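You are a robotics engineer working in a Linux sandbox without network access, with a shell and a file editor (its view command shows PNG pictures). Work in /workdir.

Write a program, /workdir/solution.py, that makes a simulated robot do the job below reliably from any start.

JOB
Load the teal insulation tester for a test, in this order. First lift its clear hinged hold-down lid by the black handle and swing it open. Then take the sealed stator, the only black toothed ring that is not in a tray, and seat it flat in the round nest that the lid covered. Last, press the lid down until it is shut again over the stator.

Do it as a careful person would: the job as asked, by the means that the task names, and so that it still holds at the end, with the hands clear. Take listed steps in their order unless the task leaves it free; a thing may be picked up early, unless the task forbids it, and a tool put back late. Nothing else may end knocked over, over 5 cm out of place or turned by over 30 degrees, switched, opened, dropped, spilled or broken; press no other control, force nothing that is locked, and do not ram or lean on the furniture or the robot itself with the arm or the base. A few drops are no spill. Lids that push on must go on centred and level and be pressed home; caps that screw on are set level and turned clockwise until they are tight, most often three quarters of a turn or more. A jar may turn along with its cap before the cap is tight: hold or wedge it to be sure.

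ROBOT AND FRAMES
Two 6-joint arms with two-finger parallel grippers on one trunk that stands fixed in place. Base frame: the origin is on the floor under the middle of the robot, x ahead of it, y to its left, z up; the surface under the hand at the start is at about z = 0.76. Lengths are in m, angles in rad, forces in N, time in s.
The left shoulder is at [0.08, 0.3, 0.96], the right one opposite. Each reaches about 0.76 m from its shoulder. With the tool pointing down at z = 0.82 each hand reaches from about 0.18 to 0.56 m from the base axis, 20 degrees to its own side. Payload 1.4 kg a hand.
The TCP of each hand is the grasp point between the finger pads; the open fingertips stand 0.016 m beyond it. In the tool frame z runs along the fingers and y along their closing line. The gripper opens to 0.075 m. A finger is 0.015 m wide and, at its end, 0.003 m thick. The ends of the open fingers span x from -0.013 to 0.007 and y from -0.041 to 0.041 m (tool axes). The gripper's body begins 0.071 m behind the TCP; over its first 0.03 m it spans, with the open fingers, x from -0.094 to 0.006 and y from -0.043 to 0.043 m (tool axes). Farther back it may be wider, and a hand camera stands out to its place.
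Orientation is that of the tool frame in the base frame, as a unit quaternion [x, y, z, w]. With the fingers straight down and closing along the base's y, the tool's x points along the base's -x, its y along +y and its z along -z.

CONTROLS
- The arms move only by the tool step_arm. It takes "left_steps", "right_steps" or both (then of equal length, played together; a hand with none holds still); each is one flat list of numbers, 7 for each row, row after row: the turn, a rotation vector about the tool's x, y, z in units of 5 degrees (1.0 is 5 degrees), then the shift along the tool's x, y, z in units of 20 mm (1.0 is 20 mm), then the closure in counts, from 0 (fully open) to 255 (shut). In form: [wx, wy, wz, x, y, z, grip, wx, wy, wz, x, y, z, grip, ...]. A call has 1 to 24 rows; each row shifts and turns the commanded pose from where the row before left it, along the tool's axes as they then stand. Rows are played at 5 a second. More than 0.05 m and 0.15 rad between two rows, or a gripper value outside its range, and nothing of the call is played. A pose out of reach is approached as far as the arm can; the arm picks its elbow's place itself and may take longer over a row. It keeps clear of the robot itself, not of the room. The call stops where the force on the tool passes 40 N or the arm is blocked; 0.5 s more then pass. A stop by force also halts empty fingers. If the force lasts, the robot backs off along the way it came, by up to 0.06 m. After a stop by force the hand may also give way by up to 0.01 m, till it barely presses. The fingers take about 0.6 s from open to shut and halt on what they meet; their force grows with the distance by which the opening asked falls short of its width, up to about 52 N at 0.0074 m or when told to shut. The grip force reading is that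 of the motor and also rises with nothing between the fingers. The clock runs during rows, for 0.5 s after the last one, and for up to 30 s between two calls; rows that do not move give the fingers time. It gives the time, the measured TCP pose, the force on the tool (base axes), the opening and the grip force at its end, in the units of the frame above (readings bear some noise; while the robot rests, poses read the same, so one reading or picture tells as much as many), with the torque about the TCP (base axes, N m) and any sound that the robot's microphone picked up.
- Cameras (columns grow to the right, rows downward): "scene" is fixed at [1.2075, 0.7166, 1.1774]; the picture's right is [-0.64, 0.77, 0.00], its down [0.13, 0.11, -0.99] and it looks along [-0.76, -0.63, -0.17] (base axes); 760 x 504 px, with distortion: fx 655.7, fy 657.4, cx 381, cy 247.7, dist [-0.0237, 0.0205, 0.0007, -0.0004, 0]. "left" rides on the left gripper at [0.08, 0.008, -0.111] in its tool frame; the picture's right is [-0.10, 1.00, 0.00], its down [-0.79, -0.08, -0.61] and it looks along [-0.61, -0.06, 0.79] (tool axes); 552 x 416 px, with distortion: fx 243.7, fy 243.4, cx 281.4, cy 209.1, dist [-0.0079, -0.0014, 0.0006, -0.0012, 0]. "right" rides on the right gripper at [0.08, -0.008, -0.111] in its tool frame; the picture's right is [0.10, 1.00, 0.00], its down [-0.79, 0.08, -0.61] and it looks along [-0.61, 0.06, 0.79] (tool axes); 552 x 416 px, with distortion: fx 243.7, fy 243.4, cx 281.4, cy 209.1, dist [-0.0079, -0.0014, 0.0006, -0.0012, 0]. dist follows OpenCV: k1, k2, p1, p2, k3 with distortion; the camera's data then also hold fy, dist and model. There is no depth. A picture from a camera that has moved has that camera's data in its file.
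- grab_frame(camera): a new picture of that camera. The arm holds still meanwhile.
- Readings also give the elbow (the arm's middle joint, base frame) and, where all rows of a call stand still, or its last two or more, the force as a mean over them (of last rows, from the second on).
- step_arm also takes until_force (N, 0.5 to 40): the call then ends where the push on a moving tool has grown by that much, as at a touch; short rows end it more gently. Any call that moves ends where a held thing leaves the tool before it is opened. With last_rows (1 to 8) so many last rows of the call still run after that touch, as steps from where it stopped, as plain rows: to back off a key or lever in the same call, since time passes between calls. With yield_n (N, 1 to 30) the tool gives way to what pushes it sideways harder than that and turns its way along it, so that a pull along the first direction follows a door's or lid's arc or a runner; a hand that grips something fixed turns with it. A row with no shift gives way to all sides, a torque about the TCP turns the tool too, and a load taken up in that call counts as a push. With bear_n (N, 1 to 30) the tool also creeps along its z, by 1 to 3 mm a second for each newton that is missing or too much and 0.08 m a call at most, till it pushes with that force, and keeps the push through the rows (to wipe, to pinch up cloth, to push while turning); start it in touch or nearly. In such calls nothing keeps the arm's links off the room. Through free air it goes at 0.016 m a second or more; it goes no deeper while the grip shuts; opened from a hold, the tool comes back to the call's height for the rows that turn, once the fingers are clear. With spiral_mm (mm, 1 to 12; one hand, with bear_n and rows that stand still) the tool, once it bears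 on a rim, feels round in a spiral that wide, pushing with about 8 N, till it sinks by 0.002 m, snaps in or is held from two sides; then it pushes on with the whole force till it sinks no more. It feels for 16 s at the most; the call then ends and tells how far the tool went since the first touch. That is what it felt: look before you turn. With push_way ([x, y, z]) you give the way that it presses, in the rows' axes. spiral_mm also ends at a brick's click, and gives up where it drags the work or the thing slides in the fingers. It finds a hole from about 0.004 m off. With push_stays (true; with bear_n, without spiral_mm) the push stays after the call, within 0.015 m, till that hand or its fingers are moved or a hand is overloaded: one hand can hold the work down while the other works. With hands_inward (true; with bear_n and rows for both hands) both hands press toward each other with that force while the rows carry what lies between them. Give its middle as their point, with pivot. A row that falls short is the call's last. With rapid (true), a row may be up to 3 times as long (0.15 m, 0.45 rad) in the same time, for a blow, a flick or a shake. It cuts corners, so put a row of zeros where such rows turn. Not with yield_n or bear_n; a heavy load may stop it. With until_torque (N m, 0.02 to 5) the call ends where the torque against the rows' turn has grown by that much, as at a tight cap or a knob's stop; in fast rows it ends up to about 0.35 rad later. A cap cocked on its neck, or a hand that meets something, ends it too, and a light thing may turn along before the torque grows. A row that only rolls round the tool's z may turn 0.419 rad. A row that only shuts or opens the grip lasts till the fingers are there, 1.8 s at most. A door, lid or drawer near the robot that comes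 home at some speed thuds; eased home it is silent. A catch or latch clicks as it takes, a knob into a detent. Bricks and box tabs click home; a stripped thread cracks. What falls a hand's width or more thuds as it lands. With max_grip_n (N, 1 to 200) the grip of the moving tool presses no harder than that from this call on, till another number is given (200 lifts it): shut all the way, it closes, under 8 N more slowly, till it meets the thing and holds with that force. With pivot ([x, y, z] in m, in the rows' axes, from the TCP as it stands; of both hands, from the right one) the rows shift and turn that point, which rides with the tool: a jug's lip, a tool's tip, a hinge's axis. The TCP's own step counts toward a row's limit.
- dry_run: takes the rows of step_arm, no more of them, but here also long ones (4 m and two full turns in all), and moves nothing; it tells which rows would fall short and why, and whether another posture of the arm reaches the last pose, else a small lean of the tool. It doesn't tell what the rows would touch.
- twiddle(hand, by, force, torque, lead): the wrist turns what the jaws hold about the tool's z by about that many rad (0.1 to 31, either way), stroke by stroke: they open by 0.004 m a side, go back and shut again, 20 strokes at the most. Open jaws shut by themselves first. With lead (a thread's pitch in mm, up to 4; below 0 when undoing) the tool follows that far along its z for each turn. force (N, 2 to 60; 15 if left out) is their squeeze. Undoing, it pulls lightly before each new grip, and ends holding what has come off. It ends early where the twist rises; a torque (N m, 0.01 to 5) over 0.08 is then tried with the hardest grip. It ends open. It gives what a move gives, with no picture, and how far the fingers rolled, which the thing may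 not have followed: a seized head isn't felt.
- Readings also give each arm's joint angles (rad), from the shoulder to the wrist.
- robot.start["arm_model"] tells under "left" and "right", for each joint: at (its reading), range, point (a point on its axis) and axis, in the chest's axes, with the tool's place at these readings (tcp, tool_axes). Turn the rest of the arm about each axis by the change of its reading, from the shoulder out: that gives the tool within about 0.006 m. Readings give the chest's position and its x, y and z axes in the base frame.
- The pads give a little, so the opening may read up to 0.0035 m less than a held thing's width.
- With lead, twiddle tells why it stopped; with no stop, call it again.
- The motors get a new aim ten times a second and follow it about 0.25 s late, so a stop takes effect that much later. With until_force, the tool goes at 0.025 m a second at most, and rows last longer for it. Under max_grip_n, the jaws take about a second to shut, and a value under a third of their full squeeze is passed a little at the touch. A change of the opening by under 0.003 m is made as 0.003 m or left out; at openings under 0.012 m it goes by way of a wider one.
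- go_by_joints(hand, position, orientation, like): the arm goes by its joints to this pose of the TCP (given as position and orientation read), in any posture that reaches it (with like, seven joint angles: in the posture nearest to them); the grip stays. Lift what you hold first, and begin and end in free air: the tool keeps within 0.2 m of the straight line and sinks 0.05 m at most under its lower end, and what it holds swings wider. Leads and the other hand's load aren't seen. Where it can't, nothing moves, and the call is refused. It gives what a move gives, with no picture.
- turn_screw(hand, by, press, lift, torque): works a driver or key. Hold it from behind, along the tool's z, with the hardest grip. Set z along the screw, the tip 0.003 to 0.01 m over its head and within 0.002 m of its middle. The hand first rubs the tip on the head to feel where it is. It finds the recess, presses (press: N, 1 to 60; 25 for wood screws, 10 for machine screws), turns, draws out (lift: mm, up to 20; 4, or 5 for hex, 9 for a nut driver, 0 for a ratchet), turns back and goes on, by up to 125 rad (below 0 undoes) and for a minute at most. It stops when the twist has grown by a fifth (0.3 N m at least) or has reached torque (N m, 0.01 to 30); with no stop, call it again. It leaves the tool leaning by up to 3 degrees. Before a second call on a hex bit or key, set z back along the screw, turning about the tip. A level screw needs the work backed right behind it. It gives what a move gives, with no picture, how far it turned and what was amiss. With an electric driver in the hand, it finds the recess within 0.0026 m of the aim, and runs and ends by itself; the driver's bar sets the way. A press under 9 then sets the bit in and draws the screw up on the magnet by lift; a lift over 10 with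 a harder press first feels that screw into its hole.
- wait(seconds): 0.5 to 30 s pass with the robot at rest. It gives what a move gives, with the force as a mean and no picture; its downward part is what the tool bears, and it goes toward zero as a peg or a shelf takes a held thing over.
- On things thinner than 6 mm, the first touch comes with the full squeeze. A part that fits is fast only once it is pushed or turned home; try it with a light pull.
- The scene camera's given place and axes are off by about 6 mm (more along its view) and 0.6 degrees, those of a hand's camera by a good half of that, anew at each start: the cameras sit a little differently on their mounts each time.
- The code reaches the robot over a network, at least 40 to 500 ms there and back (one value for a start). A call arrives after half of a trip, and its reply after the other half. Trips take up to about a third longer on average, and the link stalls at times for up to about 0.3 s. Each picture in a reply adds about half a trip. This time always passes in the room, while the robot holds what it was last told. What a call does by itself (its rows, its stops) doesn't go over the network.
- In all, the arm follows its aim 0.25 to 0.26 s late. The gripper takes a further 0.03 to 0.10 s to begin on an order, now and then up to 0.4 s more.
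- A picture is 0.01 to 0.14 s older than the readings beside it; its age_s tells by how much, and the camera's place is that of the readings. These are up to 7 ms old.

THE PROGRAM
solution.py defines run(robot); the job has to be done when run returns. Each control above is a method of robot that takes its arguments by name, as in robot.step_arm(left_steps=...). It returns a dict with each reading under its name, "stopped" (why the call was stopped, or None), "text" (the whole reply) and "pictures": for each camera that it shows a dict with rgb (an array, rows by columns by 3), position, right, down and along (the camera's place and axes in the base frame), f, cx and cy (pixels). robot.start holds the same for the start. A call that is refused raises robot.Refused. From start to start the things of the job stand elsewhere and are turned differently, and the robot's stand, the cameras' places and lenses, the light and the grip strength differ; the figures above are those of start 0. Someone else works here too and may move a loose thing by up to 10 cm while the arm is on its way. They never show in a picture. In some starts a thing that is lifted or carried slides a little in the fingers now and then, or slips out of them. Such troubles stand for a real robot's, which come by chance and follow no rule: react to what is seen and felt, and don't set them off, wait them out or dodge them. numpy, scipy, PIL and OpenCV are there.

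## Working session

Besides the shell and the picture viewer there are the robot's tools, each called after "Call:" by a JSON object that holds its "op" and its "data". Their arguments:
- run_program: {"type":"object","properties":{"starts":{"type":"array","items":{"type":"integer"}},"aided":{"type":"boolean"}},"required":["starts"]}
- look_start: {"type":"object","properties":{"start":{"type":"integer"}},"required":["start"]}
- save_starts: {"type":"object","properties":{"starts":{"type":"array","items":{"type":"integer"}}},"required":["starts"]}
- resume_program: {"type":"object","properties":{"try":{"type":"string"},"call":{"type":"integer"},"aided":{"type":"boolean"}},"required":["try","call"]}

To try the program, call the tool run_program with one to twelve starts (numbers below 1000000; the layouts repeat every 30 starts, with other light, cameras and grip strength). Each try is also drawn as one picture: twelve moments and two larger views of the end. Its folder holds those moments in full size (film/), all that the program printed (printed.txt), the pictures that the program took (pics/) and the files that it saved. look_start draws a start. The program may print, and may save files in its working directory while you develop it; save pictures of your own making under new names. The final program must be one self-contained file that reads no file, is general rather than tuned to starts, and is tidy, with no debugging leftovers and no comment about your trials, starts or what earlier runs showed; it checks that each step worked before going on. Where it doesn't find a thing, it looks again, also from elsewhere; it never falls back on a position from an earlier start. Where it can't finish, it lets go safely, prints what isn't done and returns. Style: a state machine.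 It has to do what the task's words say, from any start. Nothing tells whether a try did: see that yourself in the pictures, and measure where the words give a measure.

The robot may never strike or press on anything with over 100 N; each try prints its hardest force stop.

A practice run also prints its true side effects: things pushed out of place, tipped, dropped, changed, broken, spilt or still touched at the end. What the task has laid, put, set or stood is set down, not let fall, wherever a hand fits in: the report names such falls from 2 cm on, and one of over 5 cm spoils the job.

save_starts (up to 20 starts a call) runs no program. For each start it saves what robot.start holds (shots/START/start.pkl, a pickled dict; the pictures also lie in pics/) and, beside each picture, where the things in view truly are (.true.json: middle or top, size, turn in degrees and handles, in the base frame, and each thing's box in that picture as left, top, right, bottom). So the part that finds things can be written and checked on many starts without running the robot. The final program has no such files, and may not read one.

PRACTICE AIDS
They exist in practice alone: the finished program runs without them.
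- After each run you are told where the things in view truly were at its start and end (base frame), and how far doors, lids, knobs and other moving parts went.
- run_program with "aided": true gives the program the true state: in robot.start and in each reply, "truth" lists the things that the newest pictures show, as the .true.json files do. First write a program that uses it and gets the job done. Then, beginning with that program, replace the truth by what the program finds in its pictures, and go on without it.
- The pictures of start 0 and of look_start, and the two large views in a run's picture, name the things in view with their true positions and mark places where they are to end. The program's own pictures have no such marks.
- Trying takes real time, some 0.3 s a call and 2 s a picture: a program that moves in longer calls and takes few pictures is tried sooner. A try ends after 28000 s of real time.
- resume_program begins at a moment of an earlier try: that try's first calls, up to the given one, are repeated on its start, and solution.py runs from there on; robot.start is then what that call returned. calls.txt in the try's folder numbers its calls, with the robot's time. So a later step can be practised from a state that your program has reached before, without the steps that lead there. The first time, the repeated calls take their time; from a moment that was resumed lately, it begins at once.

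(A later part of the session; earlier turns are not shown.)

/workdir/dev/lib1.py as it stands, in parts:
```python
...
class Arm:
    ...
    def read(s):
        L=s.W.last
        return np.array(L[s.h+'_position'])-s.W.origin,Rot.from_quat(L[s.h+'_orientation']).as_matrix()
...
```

Call:
{"op": "run_program", "data": {"starts": [222,223,224,225,226,227,228,229]}}

```text
start 222: the program ran to its end; ended at 197 s after 157 calls; force stops 0; side effects: none; picture: runs/026_start222/film.png
truly, at the start (base frame, m): tester lid middle [0.592, 0.065, 0.847], turned to -0.0 degrees (shut 0.0, open 95.0); sealed stator middle [0.367, -0.08, 0.773], turned -42.0 degrees; tester nest top [0.595, 0.065, 0.812], turned -90.0 degrees; pad of batch slips middle [0.375, 0.24, 0.764], turned -86.0 degrees; rubber stamp middle [0.36, 0.39, 0.799], turned -86.0 degrees; rag middle [0.38, -0.422, 0.769], its own corners [[0.3, -0.411, 0.761], [0.306, -0.497, 0.77], [0.468, -0.413, 0.766], [0.447, -0.359, 0.76]], 58% lying open; ink pad middle [0.535, 0.365, 0.768], turned -90.0 degrees; marker pen middle [0.52, 0.235, 0.769], turned -8.0 degrees; grooved block middle [0.36, -0.458, 0.765], turned -63.0 degrees; drip pan middle [0.577, -0.39, 0.768], turned -88.0 degrees; nozzle cap middle [0.57, -0.45, 0.784], turned -90.0 degrees; test button middle [0.56, -0.08, 0.814], slid to -0.0 (shut 0.0, open 0.004); contact pad middle [0.595, 0.065, 0.837], slid to -0.0 (shut 0.0, open 0.003); sealant tube middle [0.428, -0.585, 0.77], turned 122.0 degrees; tester power switch middle [0.608, -0.03, 0.822], turned to -0.0 degrees (shut 0.0, open 50.0); insulation tester cord middle [0.733, 0.27, 0.769]
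truly, at the end (base frame, m): tester lid middle [0.592, 0.065, 0.847], turned to -0.0 degrees (shut 0.0, open 95.0); sealed stator middle [0.595, 0.066, 0.825], turned -6.0 degrees; tester nest top [0.595, 0.065, 0.812], turned -90.0 degrees; grooved block middle [0.36, -0.458, 0.765], turned -63.0 degrees; rag middle [0.38, -0.422, 0.769], its own corners [[0.3, -0.411, 0.761], [0.306, -0.497, 0.77], [0.468, -0.413, 0.766], [0.447, -0.359, 0.76]], 58% lying open; rubber stamp middle [0.36, 0.39, 0.799], turned -86.0 degrees; pad of batch slips middle [0.375, 0.24, 0.764], turned -86.0 degrees; sealant tube middle [0.428, -0.585, 0.77], turned 122.0 degrees; ink pad middle [0.535, 0.365, 0.768], turned -90.0 degrees; marker pen middle [0.52, 0.235, 0.769], turned -8.0 degrees; nozzle cap middle [0.57, -0.45, 0.784], turned -90.0 degrees; drip pan middle [0.577, -0.39, 0.768], turned -88.0 degrees; bare stator middle [0.39, -0.754, 0.802], turned -90.0 degrees; bare stator middle [0.388, -0.756, 0.774], turned -109.0 degrees; contact pad middle [0.595, 0.065, 0.838], slid to 0.001 (shut 0.0, open 0.003); bare stator middle [0.498, -0.756, 0.774], turned -58.0 degrees
truly, parts that move: tester lid turns from 0 (shut) to 95 (open) degrees: -0 at the start, -0 to 95 on the way, -0 at the end; test button slides from 0 (shut) to 4 (open) mm: -0 at the start, -0 to -0 on the way, -0 at the end; contact pad slides from 0 (shut) to 3 (open) mm: -0 at the start, -0 to 1 on the way, 1 at the end; tester power switch turns from 0 (shut) to 50 (open) degrees: -0 at the start, -0 to -0 on the way, -0 at the end; solvent spray trigger turns from 0 (shut) to 20 (open) degrees: -0 at the start, -0 to -0 on the way, -0 at the end
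Done: the stator is seated and the lid is shut.

start 223: the program ran to its end; ended at 185 s after 148 calls; force stops 0; side effects: none; picture: runs/026_start223/film.png
truly, at the start (base frame, m): tester lid middle [0.542, 0.065, 0.847], turned to -0.0 degrees (shut 0.0, open 95.0); sealed stator middle [0.294, -0.096, 0.773], turned -5.0 degrees; tester nest top [0.545, 0.065, 0.812], turned -90.0 degrees; ink pad middle [0.485, 0.365, 0.768], turned -90.0 degrees; marker pen middle [0.47, 0.235, 0.769], turned -8.0 degrees; pad of batch slips middle [0.325, 0.24, 0.764], turned -86.0 degrees; rubber stamp middle [0.31, 0.39, 0.799], turned -86.0 degrees; rag middle [0.33, -0.422, 0.769], its own corners [[0.25, -0.411, 0.761], [0.256, -0.497, 0.77], [0.418, -0.413, 0.766], [0.397, -0.359, 0.76]], 58% lying open; drip pan middle [0.527, -0.39, 0.768], turned -88.0 degrees; grooved block middle [0.31, -0.458, 0.765], turned -63.0 degrees; nozzle cap middle [0.52, -0.45, 0.784], turned -90.0 degrees; test button middle [0.51, -0.08, 0.814], slid to -0.0 (shut 0.0, open 0.004); contact pad middle [0.545, 0.065, 0.837], slid to -0.0 (shut 0.0, open 0.003); insulation tester cord middle [0.683, 0.27, 0.769]; sealant tube middle [0.378, -0.585, 0.77], turned 122.0 degrees; tester power switch middle [0.558, -0.03, 0.822], turned to -0.0 degrees (shut 0.0, open 50.0)
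truly, at the end (base frame, m): tester lid middle [0.542, 0.065, 0.847], turned to -0.0 degrees (shut 0.0, open 95.0); sealed stator middle [0.545, 0.065, 0.825], turned 43.0 degrees; tester nest top [0.545, 0.065, 0.812], turned -90.0 degrees; rag middle [0.33, -0.422, 0.769], its own corners [[0.25, -0.411, 0.761], [0.256, -0.497, 0.77], [0.418, -0.413, 0.766], [0.397, -0.359, 0.76]], 58% lying open; rubber stamp middle [0.31, 0.39, 0.799], turned -86.0 degrees; grooved block middle [0.31, -0.458, 0.765], turned -63.0 degrees; pad of batch slips middle [0.325, 0.24, 0.764], turned -86.0 degrees; sealant tube middle [0.378, -0.585, 0.77], turned 122.0 degrees; ink pad middle [0.485, 0.365, 0.768], turned -90.0 degrees; marker pen middle [0.47, 0.235, 0.769], turned -8.0 degrees; nozzle cap middle [0.52, -0.45, 0.784], turned -90.0 degrees; drip pan middle [0.527, -0.39, 0.768], turned -88.0 degrees; bare stator middle [0.34, -0.754, 0.802], turned -90.0 degrees; contact pad middle [0.545, 0.065, 0.838], slid to 0.001 (shut 0.0, open 0.003); bare stator middle [0.338, -0.756, 0.774], turned -109.0 degrees; bare stator middle [0.448, -0.756, 0.774], turned -58.0 degrees
truly, parts that move: tester lid turns from 0 (shut) to 95 (open) degrees: -0 at the start, -0 to 95 on the way, -0 at the end; test button slides from 0 (shut) to 4 (open) mm: -0 at the start, -0 to -0 on the way, -0 at the end; contact pad slides from 0 (shut) to 3 (open) mm: -0 at the start, -0 to 1 on the way, 1 at the end; tester power switch turns from 0 (shut) to 50 (open) degrees: -0 at the start, -0 to -0 on the way, -0 at the end; solvent spray trigger turns from 0 (shut) to 20 (open) degrees: -0 at the start, -0 to -0 on the way, -0 at the end
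Done: the stator is seated and the lid is shut.

start 224: the program ran to its end; ended at 195 s after 160 calls; force stops 0; side effects: none; picture: runs/026_start224/film.png
truly, at the start (base frame, m): tester lid middle [0.492, 0.065, 0.847], turned to -0.0 degrees (shut 0.0, open 95.0); sealed stator middle [0.235, -0.048, 0.773], turned -104.0 degrees; tester nest top [0.495, 0.065, 0.812], turned -90.0 degrees; marker pen middle [0.42, 0.235, 0.769], turned -8.0 degrees; ink pad middle [0.435, 0.365, 0.768], turned -90.0 degrees; drip pan middle [0.477, -0.39, 0.768], turned -88.0 degrees; pad of batch slips middle [0.275, 0.24, 0.764], turned -86.0 degrees; rubber stamp middle [0.26, 0.39, 0.799], turned -86.0 degrees; nozzle cap middle [0.47, -0.45, 0.784], turned -90.0 degrees; rag middle [0.28, -0.422, 0.769], its own corners [[0.2, -0.411, 0.761], [0.206, -0.497, 0.77], [0.368, -0.413, 0.766], [0.347, -0.359, 0.76]], 58% lying open; test button middle [0.46, -0.08, 0.814], slid to -0.0 (shut 0.0, open 0.004); contact pad middle [0.495, 0.065, 0.837], slid to -0.0 (shut 0.0, open 0.003); insulation tester cord middle [0.633, 0.27, 0.769]; parts brush middle [0.67, -0.35, 0.777], turned -82.0 degrees; tester power switch middle [0.508, -0.03, 0.822], turned to -0.0 degrees (shut 0.0, open 50.0); sealant tube middle [0.328, -0.585, 0.77], turned 122.0 degrees
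truly, at the end (base frame, m): tester lid middle [0.492, 0.065, 0.847], turned to -0.0 degrees (shut 0.0, open 95.0); sealed stator middle [0.494, 0.065, 0.825], turned -9.0 degrees; tester nest top [0.495, 0.065, 0.812], turned -90.0 degrees; rag middle [0.28, -0.422, 0.769], its own corners [[0.2, -0.411, 0.761], [0.206, -0.497, 0.77], [0.368, -0.413, 0.766], [0.347, -0.359, 0.76]], 58% lying open; nozzle cap middle [0.47, -0.45, 0.784], turned -90.0 degrees; ink pad middle [0.435, 0.365, 0.768], turned -90.0 degrees; rubber stamp middle [0.26, 0.39, 0.799], turned -86.0 degrees; marker pen middle [0.42, 0.235, 0.769], turned -8.0 degrees; sealant tube middle [0.328, -0.585, 0.77], turned 122.0 degrees; pad of batch slips middle [0.275, 0.24, 0.764], turned -86.0 degrees; drip pan middle [0.477, -0.39, 0.768], turned -88.0 degrees; contact pad middle [0.495, 0.065, 0.838], slid to 0.001 (shut 0.0, open 0.003); insulation tester plug middle [0.66, 0.383, 0.835], turned 0.0 degrees; insulation tester cord middle [0.633, 0.27, 0.769]; bare stator middle [0.29, -0.754, 0.802], turned -90.0 degrees; bare stator middle [0.398, -0.756, 0.774], turned -58.0 degrees
truly, parts that move: tester lid turns from 0 (shut) to 95 (open) degrees: -0 at the start, -0 to 95 on the way, -0 at the end; test button slides from 0 (shut) to 4 (open) mm: -0 at the start, -0 to -0 on the way, -0 at the end; contact pad slides from 0 (shut) to 3 (open) mm: -0 at the start, -0 to 1 on the way, 1 at the end; tester power switch turns from 0 (shut) to 50 (open) degrees: -0 at the start, -0 to -0 on the way, -0 at the end; solvent spray trigger turns from 0 (shut) to 20 (open) degrees: -0 at the start, -0 to -0 on the way, -0 at the end
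Done: the stator is seated and the lid is shut.

start 225: the program ran to its end; ended at 167 s after 155 calls; force stops 0; side effects: none; picture: runs/026_start225/film.png
truly, at the start (base frame, m): tester lid middle [0.542, 0.065, 0.847], turned to -0.0 degrees (shut 0.0, open 95.0); sealed stator middle [0.342, -0.161, 0.773], turned -95.0 degrees; tester nest top [0.545, 0.065, 0.812], turned -90.0 degrees; pad of batch slips middle [0.325, 0.24, 0.764], turned -86.0 degrees; marker pen middle [0.47, 0.235, 0.769], turned -8.0 degrees; ink pad middle [0.485, 0.365, 0.768], turned -90.0 degrees; rubber stamp middle [0.31, 0.39, 0.799], turned -86.0 degrees; rag middle [0.33, -0.422, 0.769], its own corners [[0.25, -0.411, 0.761], [0.256, -0.497, 0.77], [0.418, -0.413, 0.766], [0.397, -0.359, 0.76]], 58% lying open; drip pan middle [0.527, -0.39, 0.768], turned -88.0 degrees; grooved block middle [0.31, -0.458, 0.765], turned -63.0 degrees; nozzle cap middle [0.52, -0.45, 0.784], turned -90.0 degrees; test button middle [0.51, -0.08, 0.814], slid to -0.0 (shut 0.0, open 0.004); contact pad middle [0.545, 0.065, 0.837], slid to -0.0 (shut 0.0, open 0.003); sealant tube middle [0.378, -0.585, 0.77], turned 122.0 degrees; insulation tester cord middle [0.683, 0.27, 0.769]; tester power switch middle [0.558, -0.03, 0.822], turned to -0.0 degrees (shut 0.0, open 50.0)
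truly, at the end (base frame, m): tester lid middle [0.542, 0.065, 0.847], turned to -0.0 degrees (shut 0.0, open 95.0); sealed stator middle [0.545, 0.066, 0.825], turned -51.0 degrees; tester nest top [0.545, 0.065, 0.812], turned -90.0 degrees; rag middle [0.33, -0.422, 0.769], its own corners [[0.25, -0.411, 0.761], [0.256, -0.497, 0.77], [0.418, -0.413, 0.766], [0.397, -0.359, 0.76]], 58% lying open; grooved block middle [0.31, -0.458, 0.765], turned -63.0 degrees; rubber stamp middle [0.31, 0.39, 0.799], turned -86.0 degrees; pad of batch slips middle [0.325, 0.24, 0.764], turned -86.0 degrees; ink pad middle [0.485, 0.365, 0.768], turned -90.0 degrees; marker pen middle [0.47, 0.235, 0.769], turned -8.0 degrees; sealant tube middle [0.378, -0.585, 0.77], turned 122.0 degrees; nozzle cap middle [0.52, -0.45, 0.784], turned -90.0 degrees; drip pan middle [0.527, -0.39, 0.768], turned -88.0 degrees; contact pad middle [0.545, 0.065, 0.838], slid to 0.001 (shut 0.0, open 0.003); bare stator middle [0.34, -0.754, 0.802], turned -90.0 degrees; bare stator middle [0.338, -0.756, 0.774], turned -109.0 degrees; insulation tester plug middle [0.71, 0.383, 0.835], turned 0.0 degrees
truly, parts that move: tester lid turns from 0 (shut) to 95 (open) degrees: -0 at the start, -0 to 95 on the way, -0 at the end; test button slides from 0 (shut) to 4 (open) mm: -0 at the start, -0 to -0 on the way, -0 at the end; contact pad slides from 0 (shut) to 3 (open) mm: -0 at the start, -0 to 1 on the way, 1 at the end; tester power switch turns from 0 (shut) to 50 (open) degrees: -0 at the start, -0 to -0 on the way, -0 at the end; solvent spray trigger turns from 0 (shut) to 20 (open) degrees: -0 at the start, -0 to -0 on the way, -0 at the end
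Done: the stator is seated and the lid is shut.

start 226: the program ran to its end; ended at 215 s after 156 calls; force stops 0; side effects: none; picture: runs/026_start226/film.png
truly, at the start (base frame, m): tester lid middle [0.592, 0.065, 0.847], turned to -0.0 degrees (shut 0.0, open 95.0); sealed stator middle [0.445, 0.022, 0.773], turned -168.0 degrees; tester nest top [0.595, 0.065, 0.812], turned -90.0 degrees; rubber stamp middle [0.36, 0.39, 0.799], turned -86.0 degrees; pad of batch slips middle [0.375, 0.24, 0.764], turned -86.0 degrees; rag middle [0.38, -0.422, 0.769], its own corners [[0.3, -0.411, 0.761], [0.306, -0.497, 0.77], [0.468, -0.413, 0.766], [0.447, -0.359, 0.76]], 58% lying open; ink pad middle [0.535, 0.365, 0.768], turned -90.0 degrees; marker pen middle [0.52, 0.235, 0.769], turned -8.0 degrees; grooved block middle [0.36, -0.458, 0.765], turned -63.0 degrees; drip pan middle [0.577, -0.39, 0.768], turned -88.0 degrees; test button middle [0.56, -0.08, 0.814], slid to -0.0 (shut 0.0, open 0.004); sealant tube middle [0.428, -0.585, 0.77], turned 122.0 degrees; contact pad middle [0.595, 0.065, 0.837], slid to -0.0 (shut 0.0, open 0.003); tester power switch middle [0.608, -0.03, 0.822], turned to -0.0 degrees (shut 0.0, open 50.0); insulation tester cord middle [0.733, 0.27, 0.769]; insulation tester plug middle [0.76, 0.383, 0.835], turned 0.0 degrees
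truly, at the end (base frame, m): tester lid middle [0.592, 0.065, 0.847], turned to -0.0 degrees (shut 0.0, open 95.0); sealed stator middle [0.596, 0.065, 0.825], turned -142.0 degrees; tester nest top [0.595, 0.065, 0.812], turned -90.0 degrees; grooved block middle [0.36, -0.458, 0.765], turned -63.0 degrees; rag middle [0.38, -0.422, 0.769], its own corners [[0.3, -0.411, 0.761], [0.306, -0.497, 0.77], [0.468, -0.413, 0.766], [0.447, -0.359, 0.76]], 58% lying open; rubber stamp middle [0.36, 0.39, 0.799], turned -86.0 degrees; pad of batch slips middle [0.375, 0.24, 0.764], turned -86.0 degrees; sealant tube middle [0.428, -0.585, 0.77], turned 122.0 degrees; ink pad middle [0.535, 0.365, 0.768], turned -90.0 degrees; marker pen middle [0.52, 0.235, 0.769], turned -8.0 degrees; nozzle cap middle [0.57, -0.45, 0.784], turned -90.0 degrees; drip pan middle [0.577, -0.39, 0.768], turned -88.0 degrees; bare stator middle [0.39, -0.754, 0.802], turned -90.0 degrees; bare stator middle [0.388, -0.756, 0.774], turned -109.0 degrees; contact pad middle [0.595, 0.065, 0.838], slid to 0.001 (shut 0.0, open 0.003); bare stator middle [0.498, -0.756, 0.774], turned -58.0 degrees
truly, parts that move: tester lid turns from 0 (shut) to 95 (open) degrees: -0 at the start, -0 to 95 on the way, -0 at the end; test button slides from 0 (shut) to 4 (open) mm: -0 at the start, -0 to -0 on the way, -0 at the end; contact pad slides from 0 (shut) to 3 (open) mm: -0 at the start, -0 to 1 on the way, 1 at the end; tester power switch turns from 0 (shut) to 50 (open) degrees: -0 at the start, -0 to -0 on the way, -0 at the end; solvent spray trigger turns from 0 (shut) to 20 (open) degrees: -0 at the start, -0 to -0 on the way, -0 at the end
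Done: the stator is seated and the lid is shut.

start 227: the program ran to its end; ended at 173 s after 151 calls; force stops 0; side effects: none; picture: runs/026_start227/film.png
truly, at the start (base frame, m): tester lid middle [0.592, 0.015, 0.847], turned to -0.0 degrees (shut 0.0, open 95.0); sealed stator middle [0.376, -0.17, 0.773], turned -134.0 degrees; tester nest top [0.595, 0.015, 0.812], turned -90.0 degrees; rubber stamp middle [0.36, 0.34, 0.799], turned -86.0 degrees; pad of batch slips middle [0.375, 0.19, 0.764], turned -86.0 degrees; ink pad middle [0.535, 0.315, 0.768], turned -90.0 degrees; marker pen middle [0.52, 0.185, 0.769], turned -8.0 degrees; rag middle [0.38, -0.472, 0.769], its own corners [[0.3, -0.461, 0.761], [0.306, -0.547, 0.77], [0.468, -0.463, 0.766], [0.447, -0.409, 0.76]], 58% lying open; grooved block middle [0.36, -0.508, 0.765], turned -63.0 degrees; drip pan middle [0.577, -0.44, 0.768], turned -88.0 degrees; nozzle cap middle [0.57, -0.5, 0.784], turned -90.0 degrees; tester power switch middle [0.608, -0.08, 0.822], turned to -0.0 degrees (shut 0.0, open 50.0); tool drawer middle [0.493, 0.08, 0.664], slid to 0.0 (shut 0.0, open 0.3); contact pad middle [0.595, 0.015, 0.837], slid to -0.0 (shut 0.0, open 0.003); sealant tube middle [0.428, -0.635, 0.77], turned 122.0 degrees; insulation tester cord middle [0.733, 0.22, 0.769]
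truly, at the end (base frame, m): tester lid middle [0.592, 0.015, 0.847], turned to -0.0 degrees (shut 0.0, open 95.0); sealed stator middle [0.595, 0.016, 0.825], turned -94.0 degrees; tester nest top [0.595, 0.015, 0.812], turned -90.0 degrees; rubber stamp middle [0.36, 0.34, 0.799], turned -86.0 degrees; rag middle [0.38, -0.472, 0.769], its own corners [[0.3, -0.461, 0.761], [0.306, -0.547, 0.77], [0.468, -0.463, 0.766], [0.447, -0.409, 0.76]], 58% lying open; grooved block middle [0.36, -0.508, 0.765], turned -63.0 degrees; pad of batch slips middle [0.375, 0.19, 0.764], turned -86.0 degrees; ink pad middle [0.535, 0.315, 0.768], turned -90.0 degrees; sealant tube middle [0.428, -0.635, 0.77], turned 122.0 degrees; marker pen middle [0.52, 0.185, 0.769], turned -8.0 degrees; nozzle cap middle [0.57, -0.5, 0.784], turned -90.0 degrees; drip pan middle [0.577, -0.44, 0.768], turned -88.0 degrees; bare stator middle [0.39, -0.804, 0.802], turned -90.0 degrees; bare stator middle [0.388, -0.806, 0.774], turned -109.0 degrees; contact pad middle [0.595, 0.015, 0.838], slid to 0.001 (shut 0.0, open 0.003); tool drawer middle [0.493, 0.08, 0.664], slid to 0.0 (shut 0.0, open 0.3)
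truly, parts that move: tester lid turns from 0 (shut) to 95 (open) degrees: -0 at the start, -0 to 95 on the way, -0 at the end; tester power switch turns from 0 (shut) to 50 (open) degrees: -0 at the start, -0 to -0 on the way, -0 at the end; tool drawer slides from 0 (shut) to 300 (open) mm: 0 at the start, 0 to 0 on the way, 0 at the end; contact pad slides from 0 (shut) to 3 (open) mm: -0 at the start, -0 to 1 on the way, 1 at the end; test button slides from 0 (shut) to 4 (open) mm: -0 at the start, -0 to -0 on the way, -0 at the end; solvent spray trigger turns from 0 (shut) to 20 (open) degrees: -0 at the start, -0 to -0 on the way, -0 at the end
Done: the stator is seated and the lid is shut.

start 228: the program ran to its end; ended at 189 s after 158 calls; force stops 0; side effects: none; picture: runs/026_start228/film.png
truly, at the start (base frame, m): tester lid middle [0.542, 0.115, 0.847], turned to -0.0 degrees (shut 0.0, open 95.0); sealed stator middle [0.31, 0.008, 0.773], turned -53.0 degrees; tester nest top [0.545, 0.115, 0.812], turned -90.0 degrees; marker pen middle [0.47, 0.285, 0.769], turned -8.0 degrees; pad of batch slips middle [0.325, 0.29, 0.764], turned -86.0 degrees; rag middle [0.33, -0.372, 0.769], its own corners [[0.25, -0.361, 0.761], [0.256, -0.447, 0.77], [0.418, -0.363, 0.766], [0.397, -0.309, 0.76]], 58% lying open; drip pan middle [0.527, -0.34, 0.768], turned -88.0 degrees; grooved block middle [0.31, -0.408, 0.765], turned -63.0 degrees; ink pad middle [0.485, 0.415, 0.768], turned -90.0 degrees; nozzle cap middle [0.52, -0.4, 0.784], turned -90.0 degrees; rubber stamp middle [0.31, 0.44, 0.799], turned -86.0 degrees; contact pad middle [0.545, 0.115, 0.837], slid to -0.0 (shut 0.0, open 0.003); sealant tube middle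 [0.378, -0.535, 0.77], turned 122.0 degrees; test button middle [0.51, -0.03, 0.814], slid to -0.0 (shut 0.0, open 0.004); insulation tester cord middle [0.683, 0.32, 0.769]; tester power switch middle [0.558, 0.02, 0.822], turned to -0.0 degrees (shut 0.0, open 50.0)
truly, at the end (base frame, m): tester lid middle [0.542, 0.115, 0.847], turned to -0.0 degrees (shut 0.0, open 95.0); sealed stator middle [0.544, 0.115, 0.825], turned -8.0 degrees; tester nest top [0.545, 0.115, 0.812], turned -90.0 degrees; grooved block middle [0.31, -0.408, 0.765], turned -63.0 degrees; rag middle [0.33, -0.372, 0.769], its own corners [[0.25, -0.361, 0.761], [0.256, -0.447, 0.77], [0.418, -0.363, 0.766], [0.397, -0.309, 0.76]], 58% lying open; pad of batch slips middle [0.325, 0.29, 0.764], turned -86.0 degrees; sealant tube middle [0.378, -0.535, 0.77], turned 122.0 degrees; marker pen middle [0.47, 0.285, 0.769], turned -8.0 degrees; rubber stamp middle [0.31, 0.44, 0.799], turned -86.0 degrees; ink pad middle [0.485, 0.415, 0.768], turned -90.0 degrees; nozzle cap middle [0.52, -0.4, 0.784], turned -90.0 degrees; contact pad middle [0.545, 0.115, 0.838], slid to 0.001 (shut 0.0, open 0.003); drip pan middle [0.527, -0.34, 0.768], turned -88.0 degrees; bare stator middle [0.34, -0.704, 0.802], turned -90.0 degrees; bare stator middle [0.338, -0.706, 0.774], turned -109.0 degrees; bare stator middle [0.448, -0.706, 0.774], turned -58.0 degrees
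truly, parts that move: tester lid turns from 0 (shut) to 95 (open) degrees: -0 at the start, -0 to 95 on the way, -0 at the end; contact pad slides from 0 (shut) to 3 (open) mm: -0 at the start, -0 to 1 on the way, 1 at the end; test button slides from 0 (shut) to 4 (open) mm: -0 at the start, -0 to -0 on the way, -0 at the end; tester power switch turns from 0 (shut) to 50 (open) degrees: -0 at the start, -0 to -0 on the way, -0 at the end; solvent spray trigger turns from 0 (shut) to 20 (open) degrees: -0 at the start, -0 to -0 on the way, -0 at the end
Done: the stator is seated and the lid is shut.

start 229: the program ran to its end; ended at 193 s after 167 calls; force stops 0; side effects: none; picture: runs/026_start229/film.png
truly, at the start (base frame, m): tester lid middle [0.492, 0.115, 0.847], turned to -0.0 degrees (shut 0.0, open 95.0); sealed stator middle [0.258, 0.076, 0.773], turned -8.0 degrees; marker pen middle [0.42, 0.285, 0.769], turned -8.0 degrees; drip pan middle [0.477, -0.34, 0.768], turned -88.0 degrees; nozzle cap middle [0.47, -0.4, 0.784], turned -90.0 degrees; ink pad middle [0.435, 0.415, 0.768], turned -90.0 degrees; pad of batch slips middle [0.275, 0.29, 0.764], turned -86.0 degrees; rag middle [0.28, -0.372, 0.769], its own corners [[0.2, -0.361, 0.761], [0.206, -0.447, 0.77], [0.368, -0.363, 0.766], [0.347, -0.309, 0.76]], 58% lying open; contact pad middle [0.495, 0.115, 0.837], slid to -0.0 (shut 0.0, open 0.003); insulation tester cord middle [0.633, 0.32, 0.769]; sealant tube middle [0.328, -0.535, 0.77], turned 122.0 degrees; test button middle [0.46, -0.03, 0.814], slid to -0.0 (shut 0.0, open 0.004); parts brush middle [0.67, -0.3, 0.777], turned -82.0 degrees; insulation tester middle [0.53, 0.06, 0.827], turned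 -90.0 degrees; tester power switch middle [0.508, 0.02, 0.822], turned to -0.0 degrees (shut 0.0, open 50.0); solvent spray middle [0.705, -0.165, 0.895], turned -82.0 degrees
truly, at the end (base frame, m): tester lid middle [0.492, 0.115, 0.847], turned to -0.0 degrees (shut 0.0, open 95.0); sealed stator middle [0.494, 0.115, 0.825], turned 35.0 degrees; tester nest top [0.495, 0.115, 0.812], turned -90.0 degrees; sealant tube middle [0.328, -0.535, 0.77], turned 122.0 degrees; marker pen middle [0.42, 0.285, 0.769], turned -8.0 degrees; rag middle [0.28, -0.372, 0.769], its own corners [[0.2, -0.361, 0.761], [0.206, -0.447, 0.77], [0.368, -0.363, 0.766], [0.347, -0.309, 0.76]], 58% lying open; nozzle cap middle [0.47, -0.4, 0.784], turned -90.0 degrees; pad of batch slips middle [0.275, 0.29, 0.764], turned -86.0 degrees; ink pad middle [0.435, 0.415, 0.768], turned -90.0 degrees; drip pan middle [0.477, -0.34, 0.768], turned -88.0 degrees; contact pad middle [0.495, 0.115, 0.838], slid to 0.001 (shut 0.0, open 0.003); bare stator middle [0.29, -0.704, 0.802], turned -90.0 degrees; bare stator middle [0.398, -0.706, 0.774], turned -58.0 degrees; bare stator middle [0.288, -0.706, 0.774], turned -109.0 degrees; bare stator middle [0.51, -0.705, 0.802], turned 160.0 degrees; insulation tester cord middle [0.633, 0.32, 0.769]
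truly, parts that move: tester lid turns from 0 (shut) to 95 (open) degrees: -0 at the start, -0 to 95 on the way, -0 at the end; contact pad slides from 0 (shut) to 3 (open) mm: -0 at the start, -0 to 1 on the way, 1 at the end; test button slides from 0 (shut) to 4 (open) mm: -0 at the start, -0 to -0 on the way, -0 at the end; tester power switch turns from 0 (shut) to 50 (open) degrees: -0 at the start, -0 to -0 on the way, -0 at the end; solvent spray trigger turns from 0 (shut) to 20 (open) degrees: -0 at the start, -0 to -0 on the way, -0 at the end
GRASP_STATOR: the stator isn't where it was seen
Done: the stator is seated and the lid is shut.
```

```bash
cd /workdir && cmp solution.py dev/bak/final1.py && echo "identical to tested build" && python3 -c "import ast;ast.parse(open('solution.py').read());print('parses')" && wc -l solution.py && grep -nE "open\(|pickle|truth|np\.load|imread|imwrite|\.save\(" solution.py; grep -nE "^(import|from) " solution.py
```

```text
identical to tested build
parses
1115 solution.py
962:    def check_open(self):
4:from the hand's own camera. Edge models of the fingers, the tester and the stator are fitted
10:from collections import Counter, namedtuple
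11:from enum import Enum, auto
13:import cv2
14:import numpy as np
15:from scipy.spatial.transform import Rotation
```

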